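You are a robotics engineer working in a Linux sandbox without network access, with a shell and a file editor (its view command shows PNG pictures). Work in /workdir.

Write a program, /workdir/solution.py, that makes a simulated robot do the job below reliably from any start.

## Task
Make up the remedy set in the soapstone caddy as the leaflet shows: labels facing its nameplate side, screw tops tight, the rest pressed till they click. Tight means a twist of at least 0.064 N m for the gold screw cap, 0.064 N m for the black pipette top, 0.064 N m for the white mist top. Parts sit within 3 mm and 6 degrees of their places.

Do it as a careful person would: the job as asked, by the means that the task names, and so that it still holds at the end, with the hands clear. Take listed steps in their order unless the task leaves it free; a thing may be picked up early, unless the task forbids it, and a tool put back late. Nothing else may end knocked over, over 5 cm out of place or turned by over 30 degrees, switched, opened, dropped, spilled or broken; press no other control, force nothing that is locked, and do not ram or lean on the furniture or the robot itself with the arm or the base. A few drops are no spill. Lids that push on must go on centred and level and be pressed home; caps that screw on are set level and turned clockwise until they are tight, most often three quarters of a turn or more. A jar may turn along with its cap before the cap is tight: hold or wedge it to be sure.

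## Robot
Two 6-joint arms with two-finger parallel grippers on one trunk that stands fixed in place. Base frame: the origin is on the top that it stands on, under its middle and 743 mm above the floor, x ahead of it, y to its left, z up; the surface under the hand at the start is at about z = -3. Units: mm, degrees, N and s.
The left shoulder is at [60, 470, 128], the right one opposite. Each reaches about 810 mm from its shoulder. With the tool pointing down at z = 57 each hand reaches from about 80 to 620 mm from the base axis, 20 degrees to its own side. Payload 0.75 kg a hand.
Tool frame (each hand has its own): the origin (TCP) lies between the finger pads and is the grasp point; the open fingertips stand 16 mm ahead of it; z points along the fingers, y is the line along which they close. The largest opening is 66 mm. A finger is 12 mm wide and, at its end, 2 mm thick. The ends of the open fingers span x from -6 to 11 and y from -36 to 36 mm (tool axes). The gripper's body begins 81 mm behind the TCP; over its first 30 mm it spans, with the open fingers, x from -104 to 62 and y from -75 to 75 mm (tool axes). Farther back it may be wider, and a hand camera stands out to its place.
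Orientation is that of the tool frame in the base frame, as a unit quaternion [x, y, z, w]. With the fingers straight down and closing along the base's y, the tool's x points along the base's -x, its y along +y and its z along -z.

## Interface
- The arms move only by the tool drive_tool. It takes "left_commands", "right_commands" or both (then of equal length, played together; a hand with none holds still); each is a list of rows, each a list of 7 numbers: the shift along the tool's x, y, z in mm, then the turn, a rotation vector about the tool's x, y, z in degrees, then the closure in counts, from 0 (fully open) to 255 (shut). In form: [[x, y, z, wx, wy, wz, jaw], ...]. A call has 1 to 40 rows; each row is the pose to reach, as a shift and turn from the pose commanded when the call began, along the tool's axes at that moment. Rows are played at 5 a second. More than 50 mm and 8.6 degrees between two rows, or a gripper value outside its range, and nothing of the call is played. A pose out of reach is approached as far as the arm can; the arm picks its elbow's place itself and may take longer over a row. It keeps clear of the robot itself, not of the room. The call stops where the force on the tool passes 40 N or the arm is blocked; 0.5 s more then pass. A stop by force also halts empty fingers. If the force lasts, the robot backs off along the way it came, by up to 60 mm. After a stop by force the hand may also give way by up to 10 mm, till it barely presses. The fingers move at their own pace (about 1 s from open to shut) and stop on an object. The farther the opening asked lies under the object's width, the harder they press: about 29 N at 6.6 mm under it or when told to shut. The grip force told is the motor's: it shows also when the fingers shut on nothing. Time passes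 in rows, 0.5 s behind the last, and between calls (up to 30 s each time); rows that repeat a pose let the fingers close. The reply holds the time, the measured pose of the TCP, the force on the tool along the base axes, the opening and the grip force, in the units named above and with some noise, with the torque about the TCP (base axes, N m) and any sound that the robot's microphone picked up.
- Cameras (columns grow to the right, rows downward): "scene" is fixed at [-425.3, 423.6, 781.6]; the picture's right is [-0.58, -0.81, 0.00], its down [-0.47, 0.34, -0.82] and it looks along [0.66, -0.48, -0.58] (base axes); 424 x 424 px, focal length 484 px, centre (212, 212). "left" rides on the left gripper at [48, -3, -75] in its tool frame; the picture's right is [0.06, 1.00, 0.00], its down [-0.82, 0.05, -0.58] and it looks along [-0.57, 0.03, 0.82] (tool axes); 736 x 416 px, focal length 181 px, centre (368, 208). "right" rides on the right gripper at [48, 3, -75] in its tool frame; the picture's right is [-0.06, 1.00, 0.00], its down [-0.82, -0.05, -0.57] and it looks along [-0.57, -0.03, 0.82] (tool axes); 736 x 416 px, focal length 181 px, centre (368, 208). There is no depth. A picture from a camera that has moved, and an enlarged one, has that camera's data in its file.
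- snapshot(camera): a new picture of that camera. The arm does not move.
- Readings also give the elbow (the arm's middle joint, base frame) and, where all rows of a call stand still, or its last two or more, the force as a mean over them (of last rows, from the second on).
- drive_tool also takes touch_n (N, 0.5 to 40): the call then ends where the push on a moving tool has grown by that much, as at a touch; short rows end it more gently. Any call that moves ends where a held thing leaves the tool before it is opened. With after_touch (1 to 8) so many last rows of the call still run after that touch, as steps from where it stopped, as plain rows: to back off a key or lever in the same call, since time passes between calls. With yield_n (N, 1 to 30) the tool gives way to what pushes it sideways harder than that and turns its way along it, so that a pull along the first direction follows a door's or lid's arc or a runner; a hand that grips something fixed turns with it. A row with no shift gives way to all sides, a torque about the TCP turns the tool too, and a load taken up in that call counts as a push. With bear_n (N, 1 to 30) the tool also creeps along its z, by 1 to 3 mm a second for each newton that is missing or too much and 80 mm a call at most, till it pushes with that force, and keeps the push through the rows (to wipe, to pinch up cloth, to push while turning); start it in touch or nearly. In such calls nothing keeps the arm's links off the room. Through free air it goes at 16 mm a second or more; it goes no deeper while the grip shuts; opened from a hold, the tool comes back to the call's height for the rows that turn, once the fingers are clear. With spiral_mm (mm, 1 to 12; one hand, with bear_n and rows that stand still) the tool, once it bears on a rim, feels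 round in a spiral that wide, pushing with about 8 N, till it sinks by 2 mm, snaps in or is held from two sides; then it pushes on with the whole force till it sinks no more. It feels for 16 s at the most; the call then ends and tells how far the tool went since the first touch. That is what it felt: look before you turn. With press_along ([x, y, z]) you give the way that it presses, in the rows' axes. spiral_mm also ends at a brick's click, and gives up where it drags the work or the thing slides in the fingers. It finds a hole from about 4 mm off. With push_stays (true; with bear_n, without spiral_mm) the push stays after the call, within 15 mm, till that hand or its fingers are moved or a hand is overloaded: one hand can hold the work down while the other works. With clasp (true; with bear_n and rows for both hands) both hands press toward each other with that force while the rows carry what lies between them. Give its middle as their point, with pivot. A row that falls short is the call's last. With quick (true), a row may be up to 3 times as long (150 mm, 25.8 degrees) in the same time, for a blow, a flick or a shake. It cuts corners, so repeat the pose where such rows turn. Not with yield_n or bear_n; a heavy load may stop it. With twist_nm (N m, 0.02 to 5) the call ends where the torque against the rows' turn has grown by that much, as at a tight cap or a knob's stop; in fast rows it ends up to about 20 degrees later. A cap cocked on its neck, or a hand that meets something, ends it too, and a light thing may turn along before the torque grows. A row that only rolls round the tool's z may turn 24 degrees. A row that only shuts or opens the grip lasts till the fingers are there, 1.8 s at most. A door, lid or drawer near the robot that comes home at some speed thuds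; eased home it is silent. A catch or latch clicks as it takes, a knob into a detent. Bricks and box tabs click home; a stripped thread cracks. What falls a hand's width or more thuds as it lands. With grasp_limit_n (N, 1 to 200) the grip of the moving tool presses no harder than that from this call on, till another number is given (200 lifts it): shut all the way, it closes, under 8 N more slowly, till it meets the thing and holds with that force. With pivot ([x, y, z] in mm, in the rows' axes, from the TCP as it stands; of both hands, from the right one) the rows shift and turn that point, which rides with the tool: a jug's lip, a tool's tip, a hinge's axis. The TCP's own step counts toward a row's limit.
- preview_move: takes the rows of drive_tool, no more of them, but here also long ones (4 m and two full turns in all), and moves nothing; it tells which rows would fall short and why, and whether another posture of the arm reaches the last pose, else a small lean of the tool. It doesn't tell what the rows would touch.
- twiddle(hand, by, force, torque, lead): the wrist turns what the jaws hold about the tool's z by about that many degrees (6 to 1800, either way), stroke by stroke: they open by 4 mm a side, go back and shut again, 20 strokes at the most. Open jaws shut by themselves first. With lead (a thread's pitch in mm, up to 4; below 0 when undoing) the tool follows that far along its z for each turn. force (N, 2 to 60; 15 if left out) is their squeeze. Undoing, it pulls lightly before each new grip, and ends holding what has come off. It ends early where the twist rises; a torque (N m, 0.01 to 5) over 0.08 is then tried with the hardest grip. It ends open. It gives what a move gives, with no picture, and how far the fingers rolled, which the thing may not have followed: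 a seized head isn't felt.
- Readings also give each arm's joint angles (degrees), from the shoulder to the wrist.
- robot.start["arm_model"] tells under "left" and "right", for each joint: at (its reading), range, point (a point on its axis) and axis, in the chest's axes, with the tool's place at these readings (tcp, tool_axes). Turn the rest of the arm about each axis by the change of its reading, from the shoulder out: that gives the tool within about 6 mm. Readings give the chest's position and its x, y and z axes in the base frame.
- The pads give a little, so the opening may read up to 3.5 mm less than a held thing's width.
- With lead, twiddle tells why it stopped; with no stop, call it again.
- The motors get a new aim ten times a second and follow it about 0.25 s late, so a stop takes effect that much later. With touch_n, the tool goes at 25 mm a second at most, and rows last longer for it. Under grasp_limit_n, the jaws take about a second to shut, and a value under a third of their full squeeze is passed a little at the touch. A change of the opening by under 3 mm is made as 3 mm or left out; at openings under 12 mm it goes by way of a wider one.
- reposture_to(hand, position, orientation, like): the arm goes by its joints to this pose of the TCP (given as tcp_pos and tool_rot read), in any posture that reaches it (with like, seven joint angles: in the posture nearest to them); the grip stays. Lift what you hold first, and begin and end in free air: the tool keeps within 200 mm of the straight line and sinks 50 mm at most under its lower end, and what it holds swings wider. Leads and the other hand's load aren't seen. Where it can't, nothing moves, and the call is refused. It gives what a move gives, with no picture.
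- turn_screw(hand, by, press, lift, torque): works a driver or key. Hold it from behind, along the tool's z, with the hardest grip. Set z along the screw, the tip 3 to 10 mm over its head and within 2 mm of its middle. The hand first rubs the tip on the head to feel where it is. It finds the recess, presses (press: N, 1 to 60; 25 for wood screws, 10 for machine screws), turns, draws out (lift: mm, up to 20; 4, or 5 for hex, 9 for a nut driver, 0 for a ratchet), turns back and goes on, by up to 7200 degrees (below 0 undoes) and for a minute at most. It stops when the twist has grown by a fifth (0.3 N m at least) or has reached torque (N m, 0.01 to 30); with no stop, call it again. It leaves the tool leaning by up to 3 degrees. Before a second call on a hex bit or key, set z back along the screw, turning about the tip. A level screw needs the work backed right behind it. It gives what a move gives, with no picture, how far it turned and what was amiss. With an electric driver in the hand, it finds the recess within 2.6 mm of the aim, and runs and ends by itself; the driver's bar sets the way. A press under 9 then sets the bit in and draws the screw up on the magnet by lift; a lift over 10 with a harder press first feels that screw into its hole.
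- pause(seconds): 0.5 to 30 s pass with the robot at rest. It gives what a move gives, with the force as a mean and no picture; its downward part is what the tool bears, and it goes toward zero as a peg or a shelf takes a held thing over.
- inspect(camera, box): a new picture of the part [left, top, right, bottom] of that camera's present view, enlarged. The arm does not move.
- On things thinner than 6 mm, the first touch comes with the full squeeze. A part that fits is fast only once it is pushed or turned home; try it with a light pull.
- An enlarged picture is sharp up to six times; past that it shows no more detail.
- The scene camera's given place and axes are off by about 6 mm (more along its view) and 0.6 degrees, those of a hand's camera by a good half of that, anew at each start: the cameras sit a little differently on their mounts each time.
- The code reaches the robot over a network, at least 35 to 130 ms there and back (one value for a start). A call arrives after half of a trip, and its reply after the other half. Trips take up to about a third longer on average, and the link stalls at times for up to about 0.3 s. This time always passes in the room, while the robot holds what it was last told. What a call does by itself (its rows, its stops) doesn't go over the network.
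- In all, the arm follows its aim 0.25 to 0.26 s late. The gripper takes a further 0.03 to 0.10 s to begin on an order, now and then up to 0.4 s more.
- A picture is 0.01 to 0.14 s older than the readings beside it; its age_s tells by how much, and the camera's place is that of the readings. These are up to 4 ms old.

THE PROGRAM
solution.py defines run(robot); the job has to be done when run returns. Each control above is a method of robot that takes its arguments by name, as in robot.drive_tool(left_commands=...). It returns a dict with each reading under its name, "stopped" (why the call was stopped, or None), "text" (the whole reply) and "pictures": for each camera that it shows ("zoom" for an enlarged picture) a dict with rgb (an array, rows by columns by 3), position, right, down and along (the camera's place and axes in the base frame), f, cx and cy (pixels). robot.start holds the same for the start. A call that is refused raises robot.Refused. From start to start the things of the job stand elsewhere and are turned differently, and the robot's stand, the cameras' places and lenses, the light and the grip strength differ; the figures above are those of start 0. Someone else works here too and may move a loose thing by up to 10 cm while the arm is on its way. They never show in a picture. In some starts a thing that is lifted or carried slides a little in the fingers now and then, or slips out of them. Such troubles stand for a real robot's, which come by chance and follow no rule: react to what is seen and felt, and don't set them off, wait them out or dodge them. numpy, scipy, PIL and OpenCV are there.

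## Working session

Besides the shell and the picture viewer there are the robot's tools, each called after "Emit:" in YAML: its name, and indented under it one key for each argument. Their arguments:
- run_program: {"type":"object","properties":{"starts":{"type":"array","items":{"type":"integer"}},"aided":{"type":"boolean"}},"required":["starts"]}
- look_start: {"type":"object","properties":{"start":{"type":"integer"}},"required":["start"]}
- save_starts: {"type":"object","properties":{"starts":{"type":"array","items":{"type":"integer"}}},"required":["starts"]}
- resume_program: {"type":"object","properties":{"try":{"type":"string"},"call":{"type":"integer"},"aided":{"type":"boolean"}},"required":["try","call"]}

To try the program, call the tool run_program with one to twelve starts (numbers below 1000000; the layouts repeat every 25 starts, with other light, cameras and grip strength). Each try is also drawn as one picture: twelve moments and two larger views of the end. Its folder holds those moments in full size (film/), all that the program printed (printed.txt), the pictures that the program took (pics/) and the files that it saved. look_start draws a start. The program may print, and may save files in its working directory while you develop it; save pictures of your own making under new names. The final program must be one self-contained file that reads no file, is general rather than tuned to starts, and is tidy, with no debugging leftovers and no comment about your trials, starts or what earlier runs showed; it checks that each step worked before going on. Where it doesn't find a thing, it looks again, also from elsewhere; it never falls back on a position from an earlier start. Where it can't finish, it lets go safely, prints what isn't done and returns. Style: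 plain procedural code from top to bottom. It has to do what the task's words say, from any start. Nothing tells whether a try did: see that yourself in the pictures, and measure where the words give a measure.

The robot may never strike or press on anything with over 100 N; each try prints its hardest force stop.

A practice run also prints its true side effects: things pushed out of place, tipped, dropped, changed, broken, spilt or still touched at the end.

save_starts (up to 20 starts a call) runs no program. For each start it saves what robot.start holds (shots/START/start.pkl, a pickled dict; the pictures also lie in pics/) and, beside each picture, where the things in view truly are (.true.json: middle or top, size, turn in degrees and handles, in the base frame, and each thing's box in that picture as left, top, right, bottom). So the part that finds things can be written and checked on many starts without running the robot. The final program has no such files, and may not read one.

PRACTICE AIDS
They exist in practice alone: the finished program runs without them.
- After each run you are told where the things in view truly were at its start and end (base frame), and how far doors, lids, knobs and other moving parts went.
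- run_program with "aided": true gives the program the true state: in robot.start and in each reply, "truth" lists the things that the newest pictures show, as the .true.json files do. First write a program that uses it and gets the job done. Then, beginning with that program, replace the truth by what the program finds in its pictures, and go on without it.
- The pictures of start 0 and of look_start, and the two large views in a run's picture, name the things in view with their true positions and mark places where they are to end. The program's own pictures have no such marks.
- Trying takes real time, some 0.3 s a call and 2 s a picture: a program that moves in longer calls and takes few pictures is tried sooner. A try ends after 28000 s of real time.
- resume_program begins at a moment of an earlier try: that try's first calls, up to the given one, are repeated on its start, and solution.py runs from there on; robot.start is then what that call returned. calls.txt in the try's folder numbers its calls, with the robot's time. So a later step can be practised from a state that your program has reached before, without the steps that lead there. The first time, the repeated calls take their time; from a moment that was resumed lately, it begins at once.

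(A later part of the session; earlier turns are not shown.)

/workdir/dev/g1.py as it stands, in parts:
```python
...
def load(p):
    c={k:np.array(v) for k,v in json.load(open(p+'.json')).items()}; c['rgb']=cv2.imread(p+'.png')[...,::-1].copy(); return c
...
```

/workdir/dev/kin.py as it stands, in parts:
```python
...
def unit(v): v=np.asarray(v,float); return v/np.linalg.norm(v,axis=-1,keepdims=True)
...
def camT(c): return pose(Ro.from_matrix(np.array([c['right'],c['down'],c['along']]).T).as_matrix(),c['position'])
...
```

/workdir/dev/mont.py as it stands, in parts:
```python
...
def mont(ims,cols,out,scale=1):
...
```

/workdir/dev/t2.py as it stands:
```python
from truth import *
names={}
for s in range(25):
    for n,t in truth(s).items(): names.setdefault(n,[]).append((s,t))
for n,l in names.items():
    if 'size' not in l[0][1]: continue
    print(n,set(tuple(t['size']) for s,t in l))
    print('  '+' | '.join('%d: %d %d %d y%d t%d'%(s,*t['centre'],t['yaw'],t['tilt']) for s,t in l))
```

```bash
cd /workdir && ls . dev runs && cat dev/kin.py && cat solution.py
```

```text
.:
dev
pics
runs
shots
solution.py
start0
v

dev:
__pycache__
g1.py
g2.py
g3.py
g4.py
g5.py
g6.py
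kin.py
mont.py
t2.py
truth.py

runs:
003_start6
004_start0
004_start12
004_start13
004_start134
004_start14
004_start17
004_start20
004_start25
004_start33
004_start7
004_start8
004_start9
005_start0
006_start12
006_start23
006_start9
007_start9
008_start9
009_start1
009_start7
010_start100
010_start101
010_start102
010_start103
010_start104
010_start105
010_start106
010_start107
010_start108
010_start109
010_start110
010_start111
import numpy as np
from scipy.spatial.transform import Rotation as Ro
def rot(v): return Ro.from_rotvec(np.radians(v)).as_matrix()
def rv(R): return np.degrees(Ro.from_matrix(R).as_rotvec())
def Rz(a): c,s=np.cos(np.radians(a)),np.sin(np.radians(a)); return np.array([[c,-s,0],[s,c,0],[0,0,1]])
def Ry(a): c,s=np.cos(np.radians(a)),np.sin(np.radians(a)); return np.array([[c,0,s],[0,1,0],[-s,0,c]])
def Rx(a): c,s=np.cos(np.radians(a)),np.sin(np.radians(a)); return np.array([[1,0,0],[0,c,-s],[0,s,c]])
def pose(R=np.eye(3),p=(0,0,0)):
    T=np.eye(4);T[:3,:3]=R;T[:3,3]=p;return T
def inv(T): return pose(T[:3,:3].T,-T[:3,:3].T@T[:3,3])
def unit(v): v=np.asarray(v,float); return v/np.linalg.norm(v,axis=-1,keepdims=True)
SH={'left':np.array([60,470,128]),'right':np.array([60,-470,128])}
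SG={'left':np.array([-1,1,1,-1,1,-1]),'right':np.ones(6)}
UP=np.array([59.55,0,300.]);FORE=300.;HAND=199.7
LO=np.array([-175,-104,2,-175,-105,-175]);HI=np.array([175,70,178,175,126,175])
def chain(h,q):
    R1=Rz(q[0]);R2=R1@Ry(q[1]);e=SH[h]+R2@UP;R3=R2@Ry(q[2]);w=e+R3[:,2]*FORE
    R4=R3@Rz(q[3]);R5=R4@Ry(q[4]);R6=R5@Rz(q[5])
    return pose(R6,w+R6[:,2]*HAND),np.array([SH[h],SH[h],e,w,w,w]),np.array([R1[:,2],R1[:,1],R1[:,1],R3[:,2],R4[:,1],R5[:,2]])
def fk(h,q): return chain(h,q)[0]
def wrap(a): return (np.asarray(a)+180)%360-180
def ik(h,T):
    w=T[:3,3]-T[:3,2]*HAND-SH[h];r=np.hypot(w[0],w[1]);d=np.linalg.norm(w);U=np.linalg.norm(UP)
    if d>U+FORE-1: return []
    q1=np.degrees(np.arctan2(w[1],w[0]));b=np.degrees(np.arctan2(UP[0],UP[2]))
    q2=np.degrees(np.arctan2(r,w[2])-np.arccos((U*U+d*d-FORE**2)/(2*U*d)))-b
    q3=180-np.degrees(np.arccos((U*U+FORE**2-d*d)/(2*U*FORE)))+b
    M=(Rz(q1)@Ry(q2+q3)).T@T[:3,:3]
    q5=np.degrees(np.arccos(np.clip(M[2,2],-1,1)));q4=np.degrees(np.arctan2(M[1,2],M[0,2]));q6=np.degrees(np.arctan2(M[2,1],-M[2,0]))
    return [np.array([q1,q2,q3,q4,q5,q6]),np.array([q1,q2,q3,wrap(q4+180),-q5,wrap(q6+180)])]
def ikn(h,T,q):
    s=ik(h,T)
    return min(s,key=lambda a:np.abs(a-q).sum()) if s else None
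def rq(h,r): return np.array(r[h+'_joint angles'])[[0,1,3,4,5,6]]*SG[h]
def rT(h,r): return pose(Ro.from_quat(r[h+'_tool_rot']).as_matrix(),r[h+'_tcp_pos'])
def like(h,q): q=q*SG[h]; return [float(x) for x in (q[0],q[1],0,q[2],q[3],q[4],q[5])]
def jac(h,q):
    T,P,A=chain(h,q); return np.vstack([np.cross(A,T[:3,3]-P).T/1000,A.T])
def camT(c): return pose(Ro.from_matrix(np.array([c['right'],c['down'],c['along']]).T).as_matrix(),c['position'])
def proj(c,P,T=None):
    T=camT(c) if T is None else T
    d=(np.asarray(P,float)-T[:3,3])@T[:3,:3]
    return np.stack([c['cx']+c['f']*d[...,0]/d[...,2],c['cy']+c['f']*d[...,1]/d[...,2]],-1)
def repo(robot,h,T,q=None):
    k=dict(like=like(h,q)) if q is not None else {}
    return robot.reposture_to(hand=h,position=T[:3,3].tolist(),orientation=Ro.from_matrix(T[:3,:3]).as_quat().tolist(),**k)
def row(T0,T,jaw):
    D=inv(T0)@T; return [*map(float,D[:3,3]),*map(float,rv(D[:3,:3])),jaw]
if __name__=='__main__':
    import pickle
    np.set_printoptions(precision=2,suppress=True,linewidth=150)
    for s in range(0,25,2):
        r=pickle.load(open(f'/workdir/shots/{s}/start.pkl','rb'))
        for h in SH:
            m=r['arm_model'][h]; q=np.array(m['at'])[[0,1,3,4,5,6]]*SG[h]
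            T=pose(np.array(m['tool_axes']).T,np.array(m['tcp'])+r['chest position'])
            D=inv(T)@fk(h,q); C=inv(T)@camT(r['pictures'][h])
            print(s,h,r['chest position'],T[:3,3],D[:3,3],rv(D[:3,:3]),C[:3,3],rv(C[:3,:3]),r['pictures'][h]['f'])
def joints(h,r):
    q0=rq(h,r);q=q0.copy();T=rT(h,r);F=fk(h,q);J=jac(h,q);J[:3]*=1000*np.pi/180
    W=np.array([1/.08]*3+[1/.04]*3)
    e=np.r_[T[:3,3]-F[:3,3],rv(T[:3,:3]@F[:3,:3].T)]
    return q+np.linalg.lstsq(np.vstack([J*W[:,None],np.eye(6)/.035]),np.r_[e*W,np.zeros(6)],rcond=None)[0]
import sys,pickle,cv2; sys.path.insert(0,'/workdir/dev')
from kin import *
SURVEY={'right':[(330,-110,190,0,0),(170,-170,190,0,10),(150,-290,180,-30,0),(260,-440,190,0,0),(400,-450,190,10,0),(480,-450,205,200,0),(400,-250,200,180,0),(320,-70,170,150,0),(310,-170,160,100,45),(260,-140,140,45,55),(260,-150,150,-10,40)],
'left':[(290,20,190,0,0),(170,150,190,20,10),(230,300,200,0,0),(370,300,200,-10,0),(480,300,215,180,0),(400,150,200,180,0),(340,30,180,-150,0),(320,30,150,-100,45),(260,20,140,-50,55),(260,30,150,-10,40)]}
def run(robot):
    log=[];TT={}
    def keep(h,kind,rr,r):
        for t in rr['truth']: TT[t['name']]=t
        c=dict(list(rr['pictures'].values())[0]);c['rgb']=cv2.imencode('.png',c['rgb'])[1]
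        log.append(dict(h=h,kind=kind,c=c,r={k:v for k,v in r.items() if k not in('text','truth','pictures')}));return c
    for t in robot.start['truth']: TT[t['name']]=t
    D=Ry(180)
    home={'left':pose(D,[220,400,270]),'right':pose(D,[220,-420,270])}
    for h in home: r=repo(robot,h,home[h],ik(h,home[h])[0])
    def zoom(h,c,P,m,kind,r):
        u=proj(c,P);lo=u.min(0)-m;hi=u.max(0)+m;w=min(736,max(hi[0]-lo[0],(hi[1]-lo[1])*736/416,150));sz=np.array([w,w*416/736]);a=np.clip((lo+hi-sz)/2,0,[736,416]-sz)
        if w<600: keep(h,kind,robot.inspect(camera=h,box=[int(x) for x in (*a,*(a+sz))]),r)
    for h in ('right','left'):
        for x,y,z,yaw,pitch in SURVEY[h]:
            T=pose(Rz(yaw)@Ry(180-pitch),[x,y,z])
            try: r=repo(robot,h,T,ik(h,T)[0])
            except Exception as e: print('fail',h,x,y,e); continue
            if r['stopped']: print(r['stopped'])
            c=keep(h,'wide',robot.snapshot(camera=h),r)
            t=TT['soapstone caddy']
            zoom(h,c,np.array([(a,b,10) for a in(-130,130) for b in(-38,38)])@Rz(t['yaw']).T+t['centre'],18,'caddy',r)
            for n,t in list(TT.items()):
                if 'size' in t and max(t['size'])<100:
                    P=np.array(t['centre']);u=proj(c,P);d=np.linalg.norm(P-c['position'])
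                    if d<340 and 15<u[1] and (u[1]<165+min(40,.3*abs(abs(u[0]-368)-60)) or abs(u[0]-368)<45+.3*(u[1]-190)) and (P-c['position'])@c['along']>50: zoom(h,c,P[None],45,n,r)
        r=repo(robot,h,home[h],ik(h,home[h])[0])
    st=dict(robot.start)
    pickle.dump((st,TT,log),open('log.pkl','wb'))
```

View /workdir/start0/pics/000_scene.png

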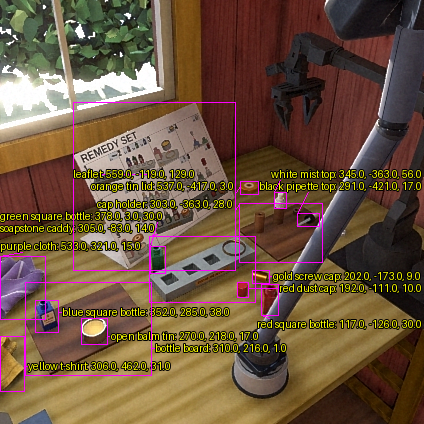

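```bash
cd /workdir && cat dev/mont.py dev/truth.py dev/g4.py && python3 -c "
import pickle,sys
st,TT,log=pickle.load(open('runs/010_start100/log.pkl','rb'))
for n,t in TT.items(): print(t)
print([(e['h'][0],e['kind']) for e in log if e['kind']!='wide'][:5], len(log))
for s in (102,103):
    st,TT,log=pickle.load(open(f'runs/010_start{s}/log.pkl','rb'))
    for e in log:
        if e['kind']=='wide' and e['r']['stopped']: print(s,e['r'])
"
```

```text
import sys,cv2,numpy as np
def mont(ims,cols,out,scale=1):
    ims=[cv2.imread(i) if isinstance(i,str) else i for i in ims]
    if scale!=1: ims=[cv2.resize(i,None,fx=scale,fy=scale,interpolation=cv2.INTER_CUBIC if scale>1 else cv2.INTER_AREA) for i in ims]
    h=max(i.shape[0] for i in ims);w=max(i.shape[1] for i in ims)
    rows=(len(ims)+cols-1)//cols
    M=np.zeros((rows*h,cols*w,3),np.uint8)
    for k,i in enumerate(ims):
        M[k//cols*h:k//cols*h+i.shape[0],k%cols*w:k%cols*w+i.shape[1]]=i
    cv2.imwrite(out,M)
if __name__=='__main__':
    mont(sys.argv[4:],int(sys.argv[2]),sys.argv[1],float(sys.argv[3]))
import json,glob
def truth(s):
    T={}
    for c in ('scene','left','right'):
        for t in json.load(open(f'/workdir/shots/{s}/pics/000_{c}.true.json'))['things']:
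            T.setdefault(t['name'],dict(t,seen=''))['seen']+=c[0]
    return T
if __name__=='__main__':
    names={}
    for s in range(25):
        for n,t in truth(s).items(): names.setdefault(n,[]).append((s,t))
    for n,l in names.items():
        print(n,len(l))
import pickle,sys,numpy as np
from kin import *
np.set_printoptions(precision=2,suppress=True,linewidth=190)
def twist(T,p,a): return np.r_[T[:3,:3].T@np.cross(a,T[:3,3]-p)*np.pi/180,T[:3,:3].T@a]
def grav(h,q):
    T,P,A=chain(h,q)
    ms=[(0.8,.3*P[1]+.7*P[2],1),(.75,(P[2]+P[3])/2,2),(.7,P[3]+T[:3,2]*90-T[:3,0]*10,5)]
    return np.array([sum(np.cross(p-P[j],[0,0,-9.81*m])@A[j]/1000 for m,p,k in ms if k>=j) for j in range(6)])
def cols(e,use):
    h,q=e['h'],e['q'];T,P,A=chain(h,q);C=T@e['X'];J=[twist(C,P[j],A[j]) for j in range(6)];g=grav(h,q)
    qc=ikn(h,e['cmd'],q)
    D={'off':J[1:5],'base':[np.r_[C[k,:3],0,0,0] for k in range(3)]+[twist(C,P[0],np.eye(3)[k]) for k in range(3)],
       'camt':[np.r_[e['X'][k,:3],0,0,0] for k in range(3)],'o6':[J[5]],'camr':[twist(C,T[:3,3],T[:3,k]) for k in range(2)],
       'grav':[J[j]*g[j] for j in range(1,5)],'sign':[J[j]*np.tanh(g[j]/.02) for j in range(3,6)],'scale':[J[j]*q[j]/100 for j in range(6)],
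       'sin':[J[j]*f(np.radians(q[j])) for j in range(6) for f in (np.sin,np.cos)],'fr':[J[j]*np.tanh((qc-q)[j]/.05) for j in range(6)],
       'dir':[J[j]*np.sign(e['dq'][j]) for j in range(6)],
       'len':[np.r_[C[:3,:3].T@unit(v),0,0,0] for v in (P[2]-P[1],P[3]-P[2])]}
    return np.array([c for u in use for c in D[u]]).T,[len(D[u]) for u in use]
if __name__=='__main__':
 for run in sys.argv[1:]:
  L=pickle.load(open(f'/workdir/runs/{run}/fit.pkl','rb'))
  for a,b in zip(L[-1:]+L,L): b['dq']=b['q']-a['q']
  for h in SH:
    E=[e for e in L if e['h']==h and e['s']/e['n']>.58][1:];print(run,h,len(E))
    B=['off','base','camt','o6']
    for use in (B,B+['camr'],B+['grav'],B+['sign'],B+['scale'],B+['sin'],B+['fr'],B+['dir'],B+['len'],B+['grav','sign'],B+['grav','sign','dir'],B+['grav','sign','dir','sin']):
        Js=np.array([cols(e,use)[0] for e in E]);ns=cols(E[0],use)[1]
        y=np.array([np.r_[D[:3,3],rv(D[:3,:3])] for D in [inv(e['Tt']@e['X'])@e['T'] for e in E]])
        W=np.array([np.linalg.cholesky(e['H']/e['s']).T for e in E]);w=np.ones(len(E))
        for it in range(5):
            A=((W@Js)*w[:,None,None]).reshape(-1,Js.shape[2]);b=(np.einsum('nij,nj->ni',W,y)*w[:,None]).ravel()
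            x=np.linalg.solve(A.T@A+.005*np.eye(A.shape[1]),A.T@b);r=y-Js@x;px=np.linalg.norm(np.einsum('nij,nj->ni',W,r),axis=1);w=1/np.sqrt(1+(px/2/np.median(px))**2)
        print('%-22s'%'+'.join(use[4:]),'%.2f'%np.median(px),np.median(abs(r),0),x if use==B or len(use)==7 else x[14:26])
{'name': 'soapstone caddy', 'centre': [305.0, -83.0, 14.0], 'size': [260.0, 76.0, 34.0], 'yaw': -90.0, 'tilt': 0, 'foot_top_z': [-3.0, 31.0]}
{'name': 'blue square bottle', 'centre': [352.0, 285.0, 38.0], 'size': [30.0, 30.0, 67.0], 'yaw': -92.0, 'tilt': 0, 'foot_top_z': [5.0, 72.0]}
{'name': 'green square bottle', 'centre': [378.0, 3.0, 30.0], 'size': [30.0, 30.0, 67.0], 'yaw': 69.0, 'tilt': 0, 'foot_top_z': [-3.0, 64.0]}
{'name': 'red square bottle', 'centre': [117.0, -126.0, 30.0], 'size': [30.0, 30.0, 67.0], 'yaw': -32.0, 'tilt': 0, 'foot_top_z': [-3.0, 64.0]}
{'name': 'open balm tin', 'centre': [270.0, 218.0, 17.0], 'size': [50.0, 50.0, 24.0], 'yaw': -92.0, 'tilt': 0, 'foot_top_z': [5.0, 29.0]}
{'name': 'roller ball insert', 'centre': [206.0, -470.0, 4.0], 'size': [15.0, 15.0, 23.0], 'yaw': -138.0, 'tilt': 90, 'foot_top_z': [-5.0, 13.0]}
{'name': 'gold screw cap', 'centre': [202.0, -173.0, 9.0], 'size': [24.0, 24.0, 34.0], 'yaw': 33.0, 'tilt': 90, 'foot_top_z': [-3.0, 21.0]}
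{'name': 'black pipette top', 'centre': [291.0, -421.0, 17.0], 'size': [26.0, 26.0, 87.0], 'yaw': -84.0, 'tilt': 90, 'foot_top_z': [5.0, 30.0]}
{'name': 'white mist top', 'centre': [345.0, -363.0, 56.0], 'size': [29.0, 29.0, 82.0], 'yaw': -90.0, 'tilt': 0, 'foot_top_z': [15.0, 97.0]}
{'name': 'red dust cap', 'centre': [192.0, -111.0, 10.0], 'size': [25.0, 25.0, 26.0], 'yaw': 55.0, 'tilt': 0, 'foot_top_z': [-3.0, 23.0]}
{'name': 'orange tin lid', 'centre': [537.0, -417.0, 3.0], 'size': [57.0, 57.0, 12.0], 'yaw': 119.0, 'tilt': 0, 'foot_top_z': [-3.0, 9.0]}
{'name': 'bottle board', 'centre': [310.0, 216.0, 1.0], 'size': [220.0, 160.0, 8.0], 'yaw': -92.0, 'tilt': 0, 'foot_top_z': [-3.0, 5.0]}
{'name': 'leaflet', 'centre': [559.0, -119.0, 129.0], 'size': [420.0, 193.0, 265.0], 'yaw': -76.0, 'tilt': 0, 'foot_top_z': [-3.0, 262.0]}
{'name': 'cap holder', 'centre': [303.0, -363.0, 28.0], 'size': [220.0, 160.0, 62.0], 'yaw': -90.0, 'tilt': 0, 'foot_top_z': [-3.0, 59.0]}
{'name': 'purple cloth', 'centre': [533.0, 321.0, 15.0], 'corners': [[431.0, 350.0, 5.0], [602.0, 238.0, -3.0], [613.0, 309.0, 4.0], [481.0, 428.0, 25.0]], 'top_z': 51.0, 'own_corners': [[562.0, 361.0, -1.0], [602.0, 238.0, -3.0], [521.0, 346.0, 37.0], [491.0, 421.0, -3.0]], 'lies_open': 0.27}
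{'name': 'yellow t-shirt', 'centre': [306.0, 462.0, 31.0], 'corners': [[214.0, 528.0, 0.0], [277.0, 368.0, -2.0], [394.0, 398.0, 23.0], [336.0, 556.0, -1.0]], 'top_z': 118.0, 'own_corners': [[245.0, 460.0, -2.0], [303.0, 465.0, -2.0], [339.0, 369.0, -2.0], [263.0, 533.0, -2.0]], 'lies_open': 0.19, 'neck': [389.0, 448.0, -2.0]}
[('r', 'caddy'), ('r', 'green square bottle'), ('r', 'white mist top'), ('r', 'caddy'), ('r', 'red square bottle')] 85
102 {'stopped': 'stopped (right hand): the arm was blocked (upper arm on something outside); the commanded pose is now the measured one', 'time_s': 8.6, 'left_tcp_pos': [221.8, 398.7, 267.1], 'left_tool_rot': [-0.001, 1.0, 0.004, -0.01], 'left_contact_force': [-0.1, -0.6, 0.9], 'left_ft_torque': [0.05, -0.22, 0.01], 'left_width': 65.9, 'left_grip_force': 0.1, 'left_joint angles': [23.8, -33.0, 0.0, 112.5, 0.0, 101.9, 23.8], 'left_elbow': [-43.9, 516.0, 412.1], 'right_tcp_pos': [155.4, -277.5, 174.7], 'right_tool_rot': [0.233, 0.972, -0.017, 0.008], 'right_contact_force': [0.9, -5.0, -5.1], 'right_ft_torque': [-0.32, 0.24, -0.04], 'right_width': 65.9, 'right_grip_force': 0.0, 'right_joint angles': [64.8, -25.4, 0.0, 125.1, -1.3, 82.1, 91.9], 'right_elbow': [28.1, -538.1, 425.0], 'the right upper arm leant on something, up to 28 N': '', 'chest position': [-0.0, -0.0, 128.0], 'chest axes': [[1.0, -0.0001, 0.0001], [0.0001, 1.0, -0.0002], [-0.0001, 0.0002, 1.0]], 'stops so far': 1, 'stopped (right hand)': 'the arm was blocked (upper arm on something outside); the commanded pose is now the measured one'}
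103 {'stopped': 'stopped (right hand): the arm was blocked (upper arm on something outside); the commanded pose is now the measured one', 'time_s': 8.6, 'left_tcp_pos': [222.8, 399.0, 268.2], 'left_tool_rot': [0.0, 1.0, 0.001, -0.003], 'left_contact_force': [-0.5, -0.5, 0.5], 'left_ft_torque': [0.13, 0.09, 0.03], 'left_width': 66.0, 'left_grip_force': 0.0, 'left_joint angles': [23.4, -33.4, 0.0, 112.5, 0.1, 101.4, 23.4], 'left_elbow': [-46.2, 515.9, 410.9], 'right_tcp_pos': [159.2, -266.8, 170.0], 'right_tool_rot': [0.21, 0.977, -0.031, 0.01], 'right_contact_force': [3.4, -6.4, -5.0], 'right_ft_torque': [-0.18, 0.21, -0.09], 'right_width': 66.0, 'right_grip_force': 0.1, 'right_joint angles': [65.6, -21.9, 0.0, 123.4, -1.9, 81.8, 90.2], 'right_elbow': [35.9, -522.0, 428.8], 'the right upper arm leant on something, up to 37 N': '', 'chest position': [-0.1, -0.1, 128.0], 'chest axes': [[1.0, -0.0001, 0.0001], [0.0001, 1.0, -0.0002], [-0.0001, 0.0002, 1.0]], 'hardest press of base, trunk or arm so far': '34 N', 'stops so far': 1, 'stopped (right hand)': 'the arm was blocked (upper arm on something outside); the commanded pose is now the measured one'}
```

```bash
cd /workdir/dev && python3 t2.py | cut -c1-330
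```

```text
soapstone caddy {(260.0, 76.0, 34.0)}
  0: 305 -83 14 y-90 t0 | 1: 321 -105 14 y-92 t0 | 2: 299 -76 12 y-71 t0 | 3: 371 -3 16 y-88 t0 | 4: 366 -80 10 y-82 t0 | 5: 349 -56 15 y-94 t0 | 6: 337 -99 12 y-78 t0 | 7: 312 -54 12 y-89 t0 | 8: 362 -47 8 y-103 t0 | 9: 310 -79 15 y-110 t0 | 10: 301 -110 10 y-89 t0 | 11: 284 -56 13 y-98 t0 | 12: 286 -95 12 y-106 t0 | 13: 345 -1
blue square bottle {(30.0, 30.0, 67.0)}
  0: 352 285 38 y-92 t0 | 1: 395 239 38 y-92 t0 | 2: 350 281 36 y-91 t0 | 3: 375 343 40 y-82 t0 | 4: 390 295 34 y-79 t0 | 5: 382 287 39 y-92 t0 | 6: 328 271 37 y-82 t0 | 7: 347 283 36 y-84 t0 | 8: 341 303 32 y-73 t0 | 9: 347 294 40 y-83 t0 | 10: 348 229 35 y-90 t0 | 11: 354 316 38 y-93 t0 | 12: 351 263 37 y-91 t0 | 13: 403 255 4
green square bottle {(30.0, 30.0, 67.0)}
  0: 378 3 30 y69 t0 | 1: 515 189 30 y-135 t0 | 2: 312 127 36 y-105 t0 | 3: 368 197 40 y50 t0 | 4: 420 358 26 y-75 t0 | 5: 465 271 31 y88 t0 | 6: 345 56 27 y81 t51 | 7: 393 35 28 y46 t0 | 8: 345 148 32 y-14 t0 | 9: 316 155 40 y157 t0 | 10: 463 112 27 y-160 t0 | 11: 285 409 16 y154 t81 | 12: 424 157 29 y134 t0 | 13: 370 36 13 y-1
red square bottle {(30.0, 30.0, 67.0)}
  0: 117 -126 30 y-32 t0 | 1: 318 239 38 y161 t0 | 2: 269 271 36 y57 t0 | 3: 478 241 14 y162 t90 | 4: 444 72 8 y-77 t90 | 5: 446 -70 31 y113 t0 | 6: 272 337 29 y-131 t0 | 7: 428 -80 28 y-72 t0 | 8: 433 325 6 y108 t90 | 9: 183 268 13 y114 t90 | 10: 431 -13 27 y169 t0 | 11: 422 200 11 y126 t90 | 12: 398 53 29 y163 t0 | 13: 432 88 
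open balm tin {(50.0, 50.0, 24.0)}
  0: 270 218 17 y-92 t0 | 1: 313 171 17 y-92 t0 | 2: 268 213 15 y-91 t0 | 3: 306 262 19 y-82 t0 | 4: 324 211 13 y-79 t0 | 5: 300 220 18 y-92 t0 | 6: 258 191 15 y-82 t0 | 7: 274 206 15 y-84 t0 | 8: 284 213 11 y-73 t0 | 9: 277 215 18 y-83 t0 | 10: 269 158 13 y-90 t0 | 11: 270 250 16 y-93 t0 | 12: 269 195 15 y-91 t0 | 13: 321 188 1
gold screw cap {(24.0, 24.0, 34.0)}
  0: 202 -173 9 y33 t90 | 1: 545 -493 9 y-54 t90 | 2: 271 -262 15 y-161 t90 | 3: 218 -52 11 y99 t90 | 4: 153 -116 5 y57 t90 | 5: 514 -375 10 y-66 t90 | 6: 348 -442 16 y44 t90 | 7: 372 -417 15 y56 t90 | 8: 470 -194 3 y-115 t90 | 9: 358 -537 11 y-81 t90 | 10: 205 -144 6 y-65 t90 | 11: 516 -358 9 y137 t90 | 12: 292 -431 15 y138 t90
black pipette top {(26.0, 26.0, 87.0)}
  0: 291 -421 17 y-84 t90 | 1: 440 -217 13 y-158 t106 | 2: 244 -511 11 y-129 t106 | 3: 287 -156 11 y-108 t90 | 4: 460 -486 5 y-141 t86 | 5: 247 -420 14 y-44 t106 | 6: 256 -168 8 y1 t90 | 7: 209 -461 12 y-76 t107 | 8: 209 -115 7 y175 t106 | 9: 301 -295 31 y102 t90 | 10: 427 -418 6 y59 t86 | 11: 221 -418 9 y120 t90 | 12: 420 -442 
white mist top {(29.0, 29.0, 82.0)}
  0: 345 -363 56 y-90 t0 | 1: 398 -374 56 y-90 t0 | 2: 313 -352 54 y-94 t0 | 3: 408 -305 58 y-87 t0 | 4: 408 -345 52 y-87 t0 | 5: 397 -351 57 y-88 t0 | 6: 377 -358 54 y-86 t0 | 7: 396 -363 54 y-87 t0 | 8: 420 -315 50 y-75 t0 | 9: 394 -341 57 y-89 t0 | 10: 355 -401 52 y-90 t0 | 11: 375 -324 55 y-88 t0 | 12: 341 -357 54 y-91 t0 | 
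red dust cap {(25.0, 25.0, 26.0)}
  0: 192 -111 10 y55 t0 | 1: 361 -484 18 y-96 t0 | 2: 497 -345 8 y61 t0 | 3: 340 -207 20 y-129 t0 | 4: 255 -509 6 y153 t0 | 5: 449 -188 11 y-18 t0 | 6: 309 -297 16 y-52 t0 | 7: 369 -226 7 y3 t90 | 8: 197 -276 4 y137 t0 | 9: 232 -440 11 y95 t0 | 10: 215 -251 6 y133 t0 | 11: 385 -45 9 y119 t0 | 12: 328 -559 8 y-65 t0 | 13: 431 -44
orange tin lid {(57.0, 57.0, 12.0)}
  0: 537 -417 3 y119 t0 | 1: 300 -410 11 y-136 t0 | 2: 64 -172 1 y-31 t0 | 3: 469 -492 5 y-128 t0 | 4: 250 -113 -1 y149 t0 | 5: 269 -298 11 y-14 t15 | 6: 203 -146 1 y75 t0 | 7: 89 -164 1 y-171 t0 | 8: 402 -431 5 y-25 t0 | 9: 314 -277 12 y-89 t0 | 10: 268 -571 -1 y88 t0 | 11: 209 -259 2 y111 t0 | 12: 401 -504 1 y-174 t0 | 13: 132
cap holder {(220.0, 160.0, 62.0)}
  0: 303 -363 28 y-90 t0 | 1: 356 -375 28 y-90 t0 | 2: 271 -349 26 y-94 t0 | 3: 366 -307 30 y-87 t0 | 4: 366 -347 24 y-87 t0 | 5: 355 -352 29 y-88 t0 | 6: 335 -361 26 y-86 t0 | 7: 354 -365 26 y-87 t0 | 8: 379 -326 22 y-75 t0 | 9: 352 -342 29 y-89 t0 | 10: 313 -402 24 y-90 t0 | 11: 333 -326 27 y-88 t0 | 12: 299 -356 26 y-91 t0 | 
bottle board {(220.0, 160.0, 8.0)}
  0: 310 216 1 y-92 t0 | 1: 353 170 1 y-92 t0 | 2: 308 212 -1 y-91 t0 | 3: 346 268 3 y-82 t0 | 4: 364 218 -3 y-79 t0 | 5: 340 219 2 y-92 t0 | 6: 298 196 -1 y-82 t0 | 7: 314 210 -1 y-84 t0 | 8: 323 224 -5 y-73 t0 | 9: 317 220 2 y-83 t0 | 10: 309 158 -3 y-90 t0 | 11: 310 248 0 y-93 t0 | 12: 309 194 -1 y-91 t0 | 13: 361 187 2 y-92 
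leaflet {(420.0, 193.0, 265.0)}
  0: 559 -119 129 y-76 t0 | 1: 617 -63 129 y-87 t0 | 2: 529 -45 127 y-97 t0 | 3: 596 -16 131 y-86 t0 | 4: 614 -53 126 y-96 t0 | 5: 605 -29 130 y-85 t0 | 6: 558 -37 128 y-93 t0 | 7: 578 -31 127 y-81 t0 | 8: 569 -29 123 y-84 t0 | 9: 601 -55 131 y-78 t0 | 10: 568 -150 126 y-90 t0 | 11: 598 -54 129 y-85 t0 | 12: 563 -112 128 y-96 t0
roller ball insert {(15.0, 15.0, 23.0)}
  1: 340 -530 4 y-100 t90 | 3: 249 -352 6 y174 t90 | 4: 259 -193 1 y130 t90 | 5: 396 -525 5 y-114 t90 | 6: 187 -243 3 y98 t90 | 7: 395 -205 2 y-14 t90 | 8: 324 -416 6 y117 t90 | 9: 306 -518 6 y-13 t90 | 10: 411 -271 1 y24 t90 | 11: 483 -329 4 y-51 t90 | 12: 190 -360 3 y39 t90 | 13: 239 -542 6 y49 t90 | 14: 215 -383 6 y-123 t90 |
```

```bash
cd /workdir && ls runs/010_start102 runs/010_start102/film; python3 dev/mont.py v/a.png 3 1 shots/2/pics/000_scene.png shots/3/pics/000_scene.png shots/5/pics/000_scene.png; python3 -c "
import cv2,glob
for f in sorted(glob.glob('runs/010_start102/film/*'))[:3]: print(f,cv2.imread(f).shape)"
```

```text
runs/010_start102:
calls.txt
film
film.png
log.pkl
pics
printed.txt
solution.py

runs/010_start102/film:
00_0s.png
01_5s.png
02_11s.png
03_11s.png
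04_20s.png
05_27s.png
06_33s.png
07_39s.png
08_45s.png
09_45s.png
10_50s.png
11_54s.png
runs/010_start102/film/00_0s.png (400, 640, 3)
runs/010_start102/film/01_5s.png (400, 640, 3)
runs/010_start102/film/02_11s.png (400, 640, 3)
```

View /workdir/v/a.png

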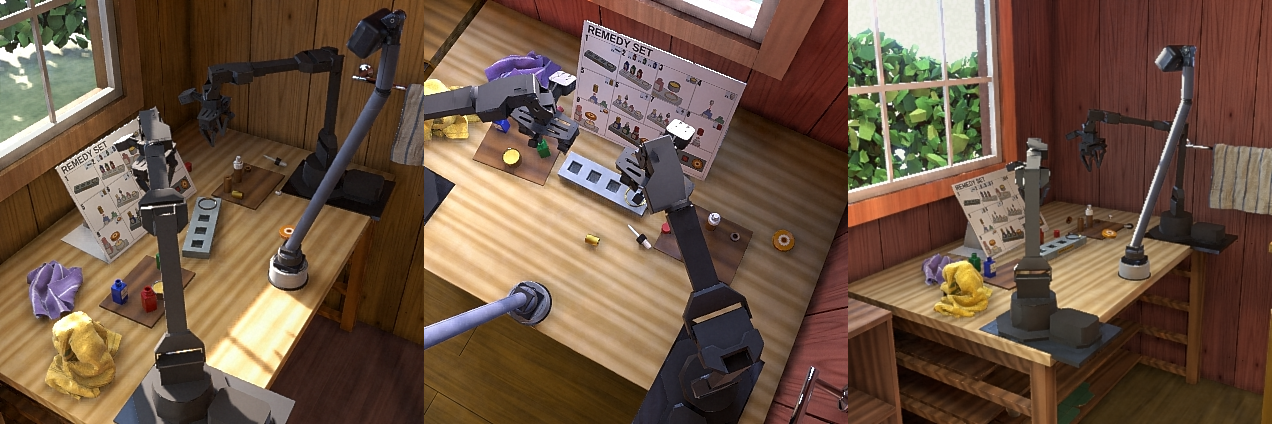

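```bash
cd /workdir && python3 dev/mont.py v/a.png 2 1 runs/010_start102/film/02_11s.png runs/010_start103/film/02_*s.png; cat runs/010_start102/printed.txt | head; cat runs/010_start102/calls.txt | head -20 | cut -c1-200; cat shots/2/pics/000_scene.json | head -c 600; python3 -c "
import json
for s in (2,3,5):
  for t in json.load(open(f'shots/{s}/pics/000_scene.true.json'))['things']:
    if 'towel' in t['name'] or 'rail' in t['name']: print(t)
"
```

```text
stopped (right hand): the arm was blocked (upper arm on something outside); the commanded pose is now the measured one
1 2.1 s reposture_to
2 3.5 s reposture_to
3 5.3 s reposture_to
4 5.3 s snapshot
5 5.4 s inspect
6 5.4 s inspect
7 5.5 s inspect
8 5.5 s inspect
9 7.0 s reposture_to
10 7.0 s snapshot
11 7.1 s inspect
12 7.2 s inspect
13 8.6 s reposture_to
14 8.6 s snapshot
15 8.7 s inspect
16 8.7 s inspect
17 8.8 s inspect
18 10.7 s reposture_to
19 10.7 s snapshot
20 10.8 s inspect
{"position": [-347.9, 1105.6, 1074.2], "right": [-0.8917, -0.4526, 0.0], "down": [-0.2699, 0.5317, -0.8028], "along": [0.3633, -0.7158, -0.5963], "f": 582.5, "cx": 212.0, "cy": 212.0, "age_s": 0.049}
```

View /workdir/v/a.png

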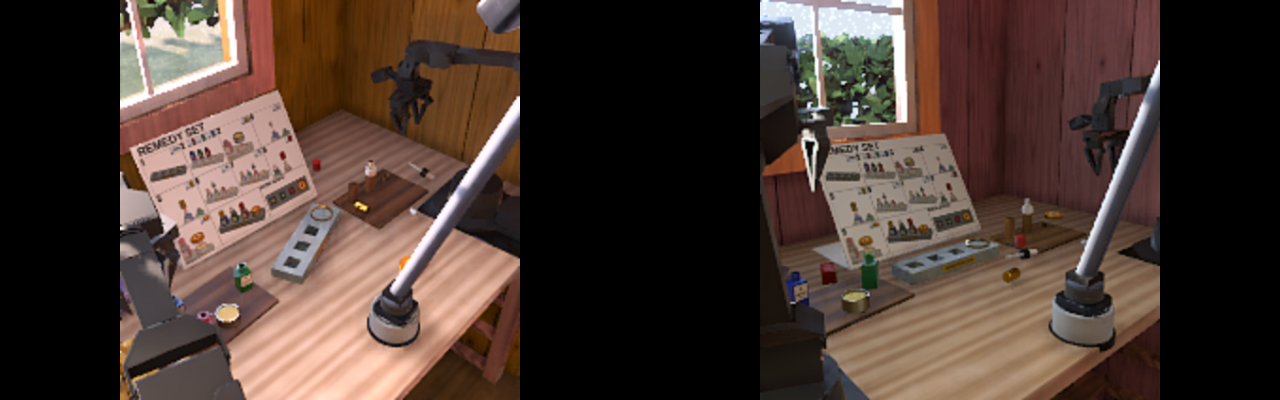

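```bash
cd /workdir
cat > dev/ds.py <<'E'
import pickle,cv2,numpy as np,sys
from kin import *
from mont import mont
def load(s,run='010'):
    st,TT,log=pickle.load(open(f'/workdir/runs/{run}_start{s}/log.pkl','rb'))
    for e in log: e['c']['rgb']=cv2.imdecode(e['c']['rgb'],1)
    return st,TT,log
if __name__=='__main__':
    ims=[]
    for s in range(100,112):
        st,TT,log=load(s)
        for key in sys.argv[1:]:
            E=[e for e in log if key in e['kind']]
            E.sort(key=lambda e:np.linalg.norm(np.array(TT[e['kind']]['centre'])-e['c']['position']))
            for e in E[:1]: ims.append(cv2.resize(e['c']['rgb'][:,110:-110,::-1],None,fx=.6,fy=.6,interpolation=cv2.INTER_AREA))
    mont(ims,4,'/workdir/v/a.png')
E
cd dev && python3 ds.py gold && cp ../v/a.png ../v/b.png && python3 ds.py pipette
```

```text
(no output)
```

View /workdir/v/a.png

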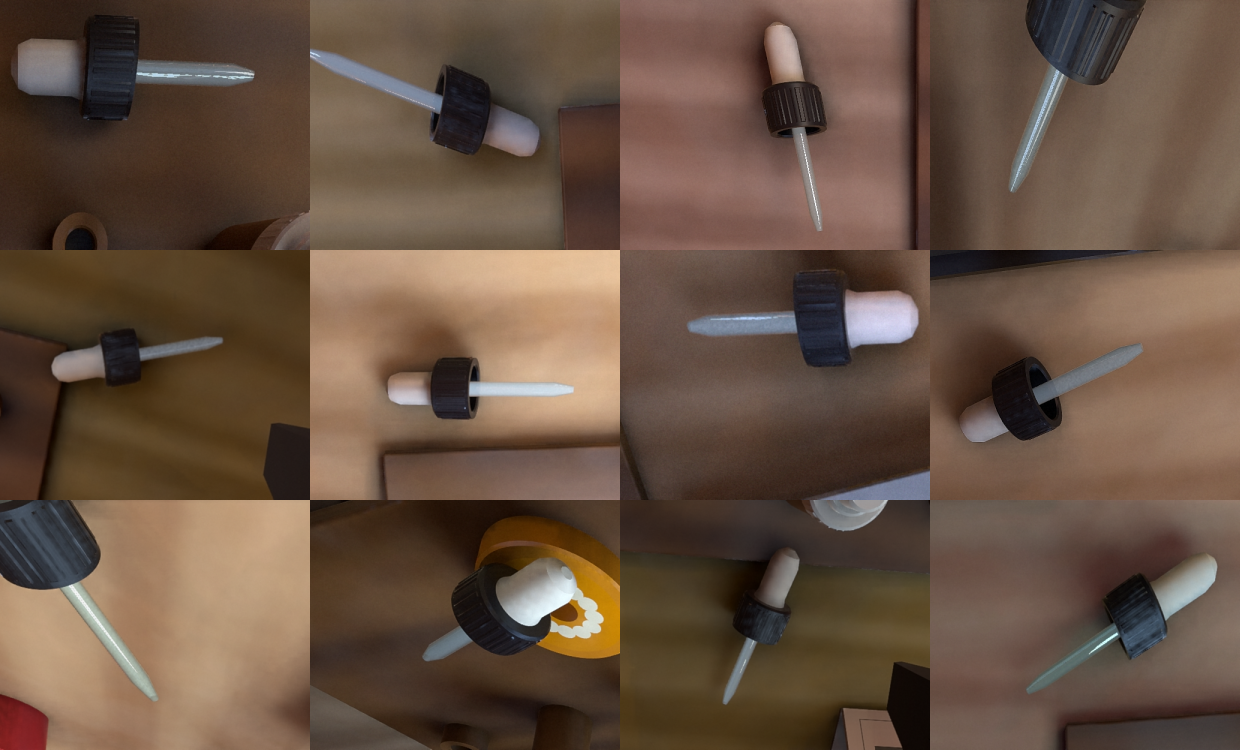

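View /workdir/v/b.png

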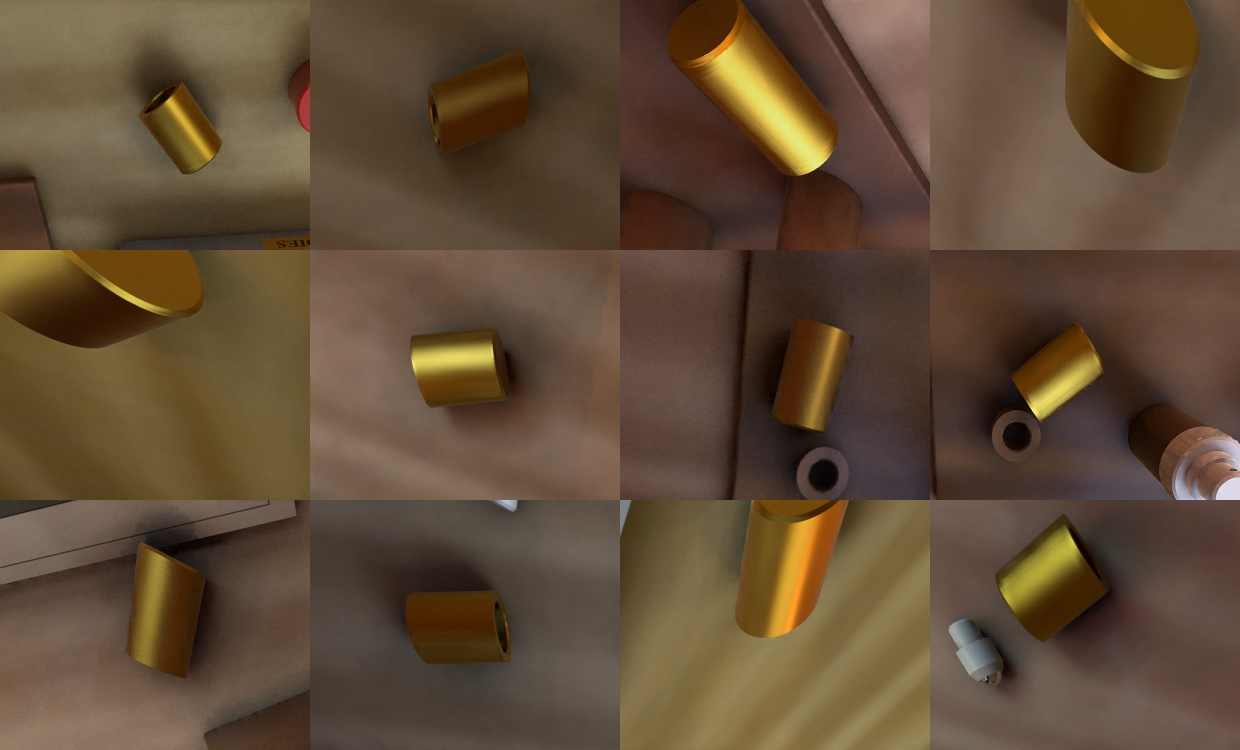

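```bash
cd /workdir/dev && cat > d1.py <<'E'
from ds import *
def virt(c,P,s=3,n=240):
    T=camT(c);z=unit(P-T[:3,3]);x=unit(np.cross(z,[0,0,1]));R=np.array([x,np.cross(z,x),z]).T;f=s*np.linalg.norm(P-T[:3,3])
    K=np.array([[c['f'],0,c['cx']],[0,c['f'],c['cy']],[0,0,1]]);K2=np.array([[f,0,n/2],[0,f,n/2],[0,0,1]])
    return cv2.warpPerspective(c['rgb'],K2@R.T@T[:3,:3]@np.linalg.inv(K),(n,n))
rows={k:[] for k in sys.argv[1:]}
for s in range(100,112,2):
    st,TT,log=load(s)
    for key in rows:
        E=[e for e in log if key in e['kind']]
        E.sort(key=lambda e:np.linalg.norm(np.array(TT[e['kind']]['centre'])-e['c']['position']))
        e=E[min(1,len(E)-1)] if E else None
        rows[key].append(virt(e['c'],np.array(TT[e['kind']]['centre']),2.4)[:,:,::-1] if e else np.zeros((9,9,3),np.uint8))
mont(sum(rows.values(),[]),6,'/workdir/v/a.png')
E
python3 d1.py roller mist dust "balm" green
```

```text
(no output)
```

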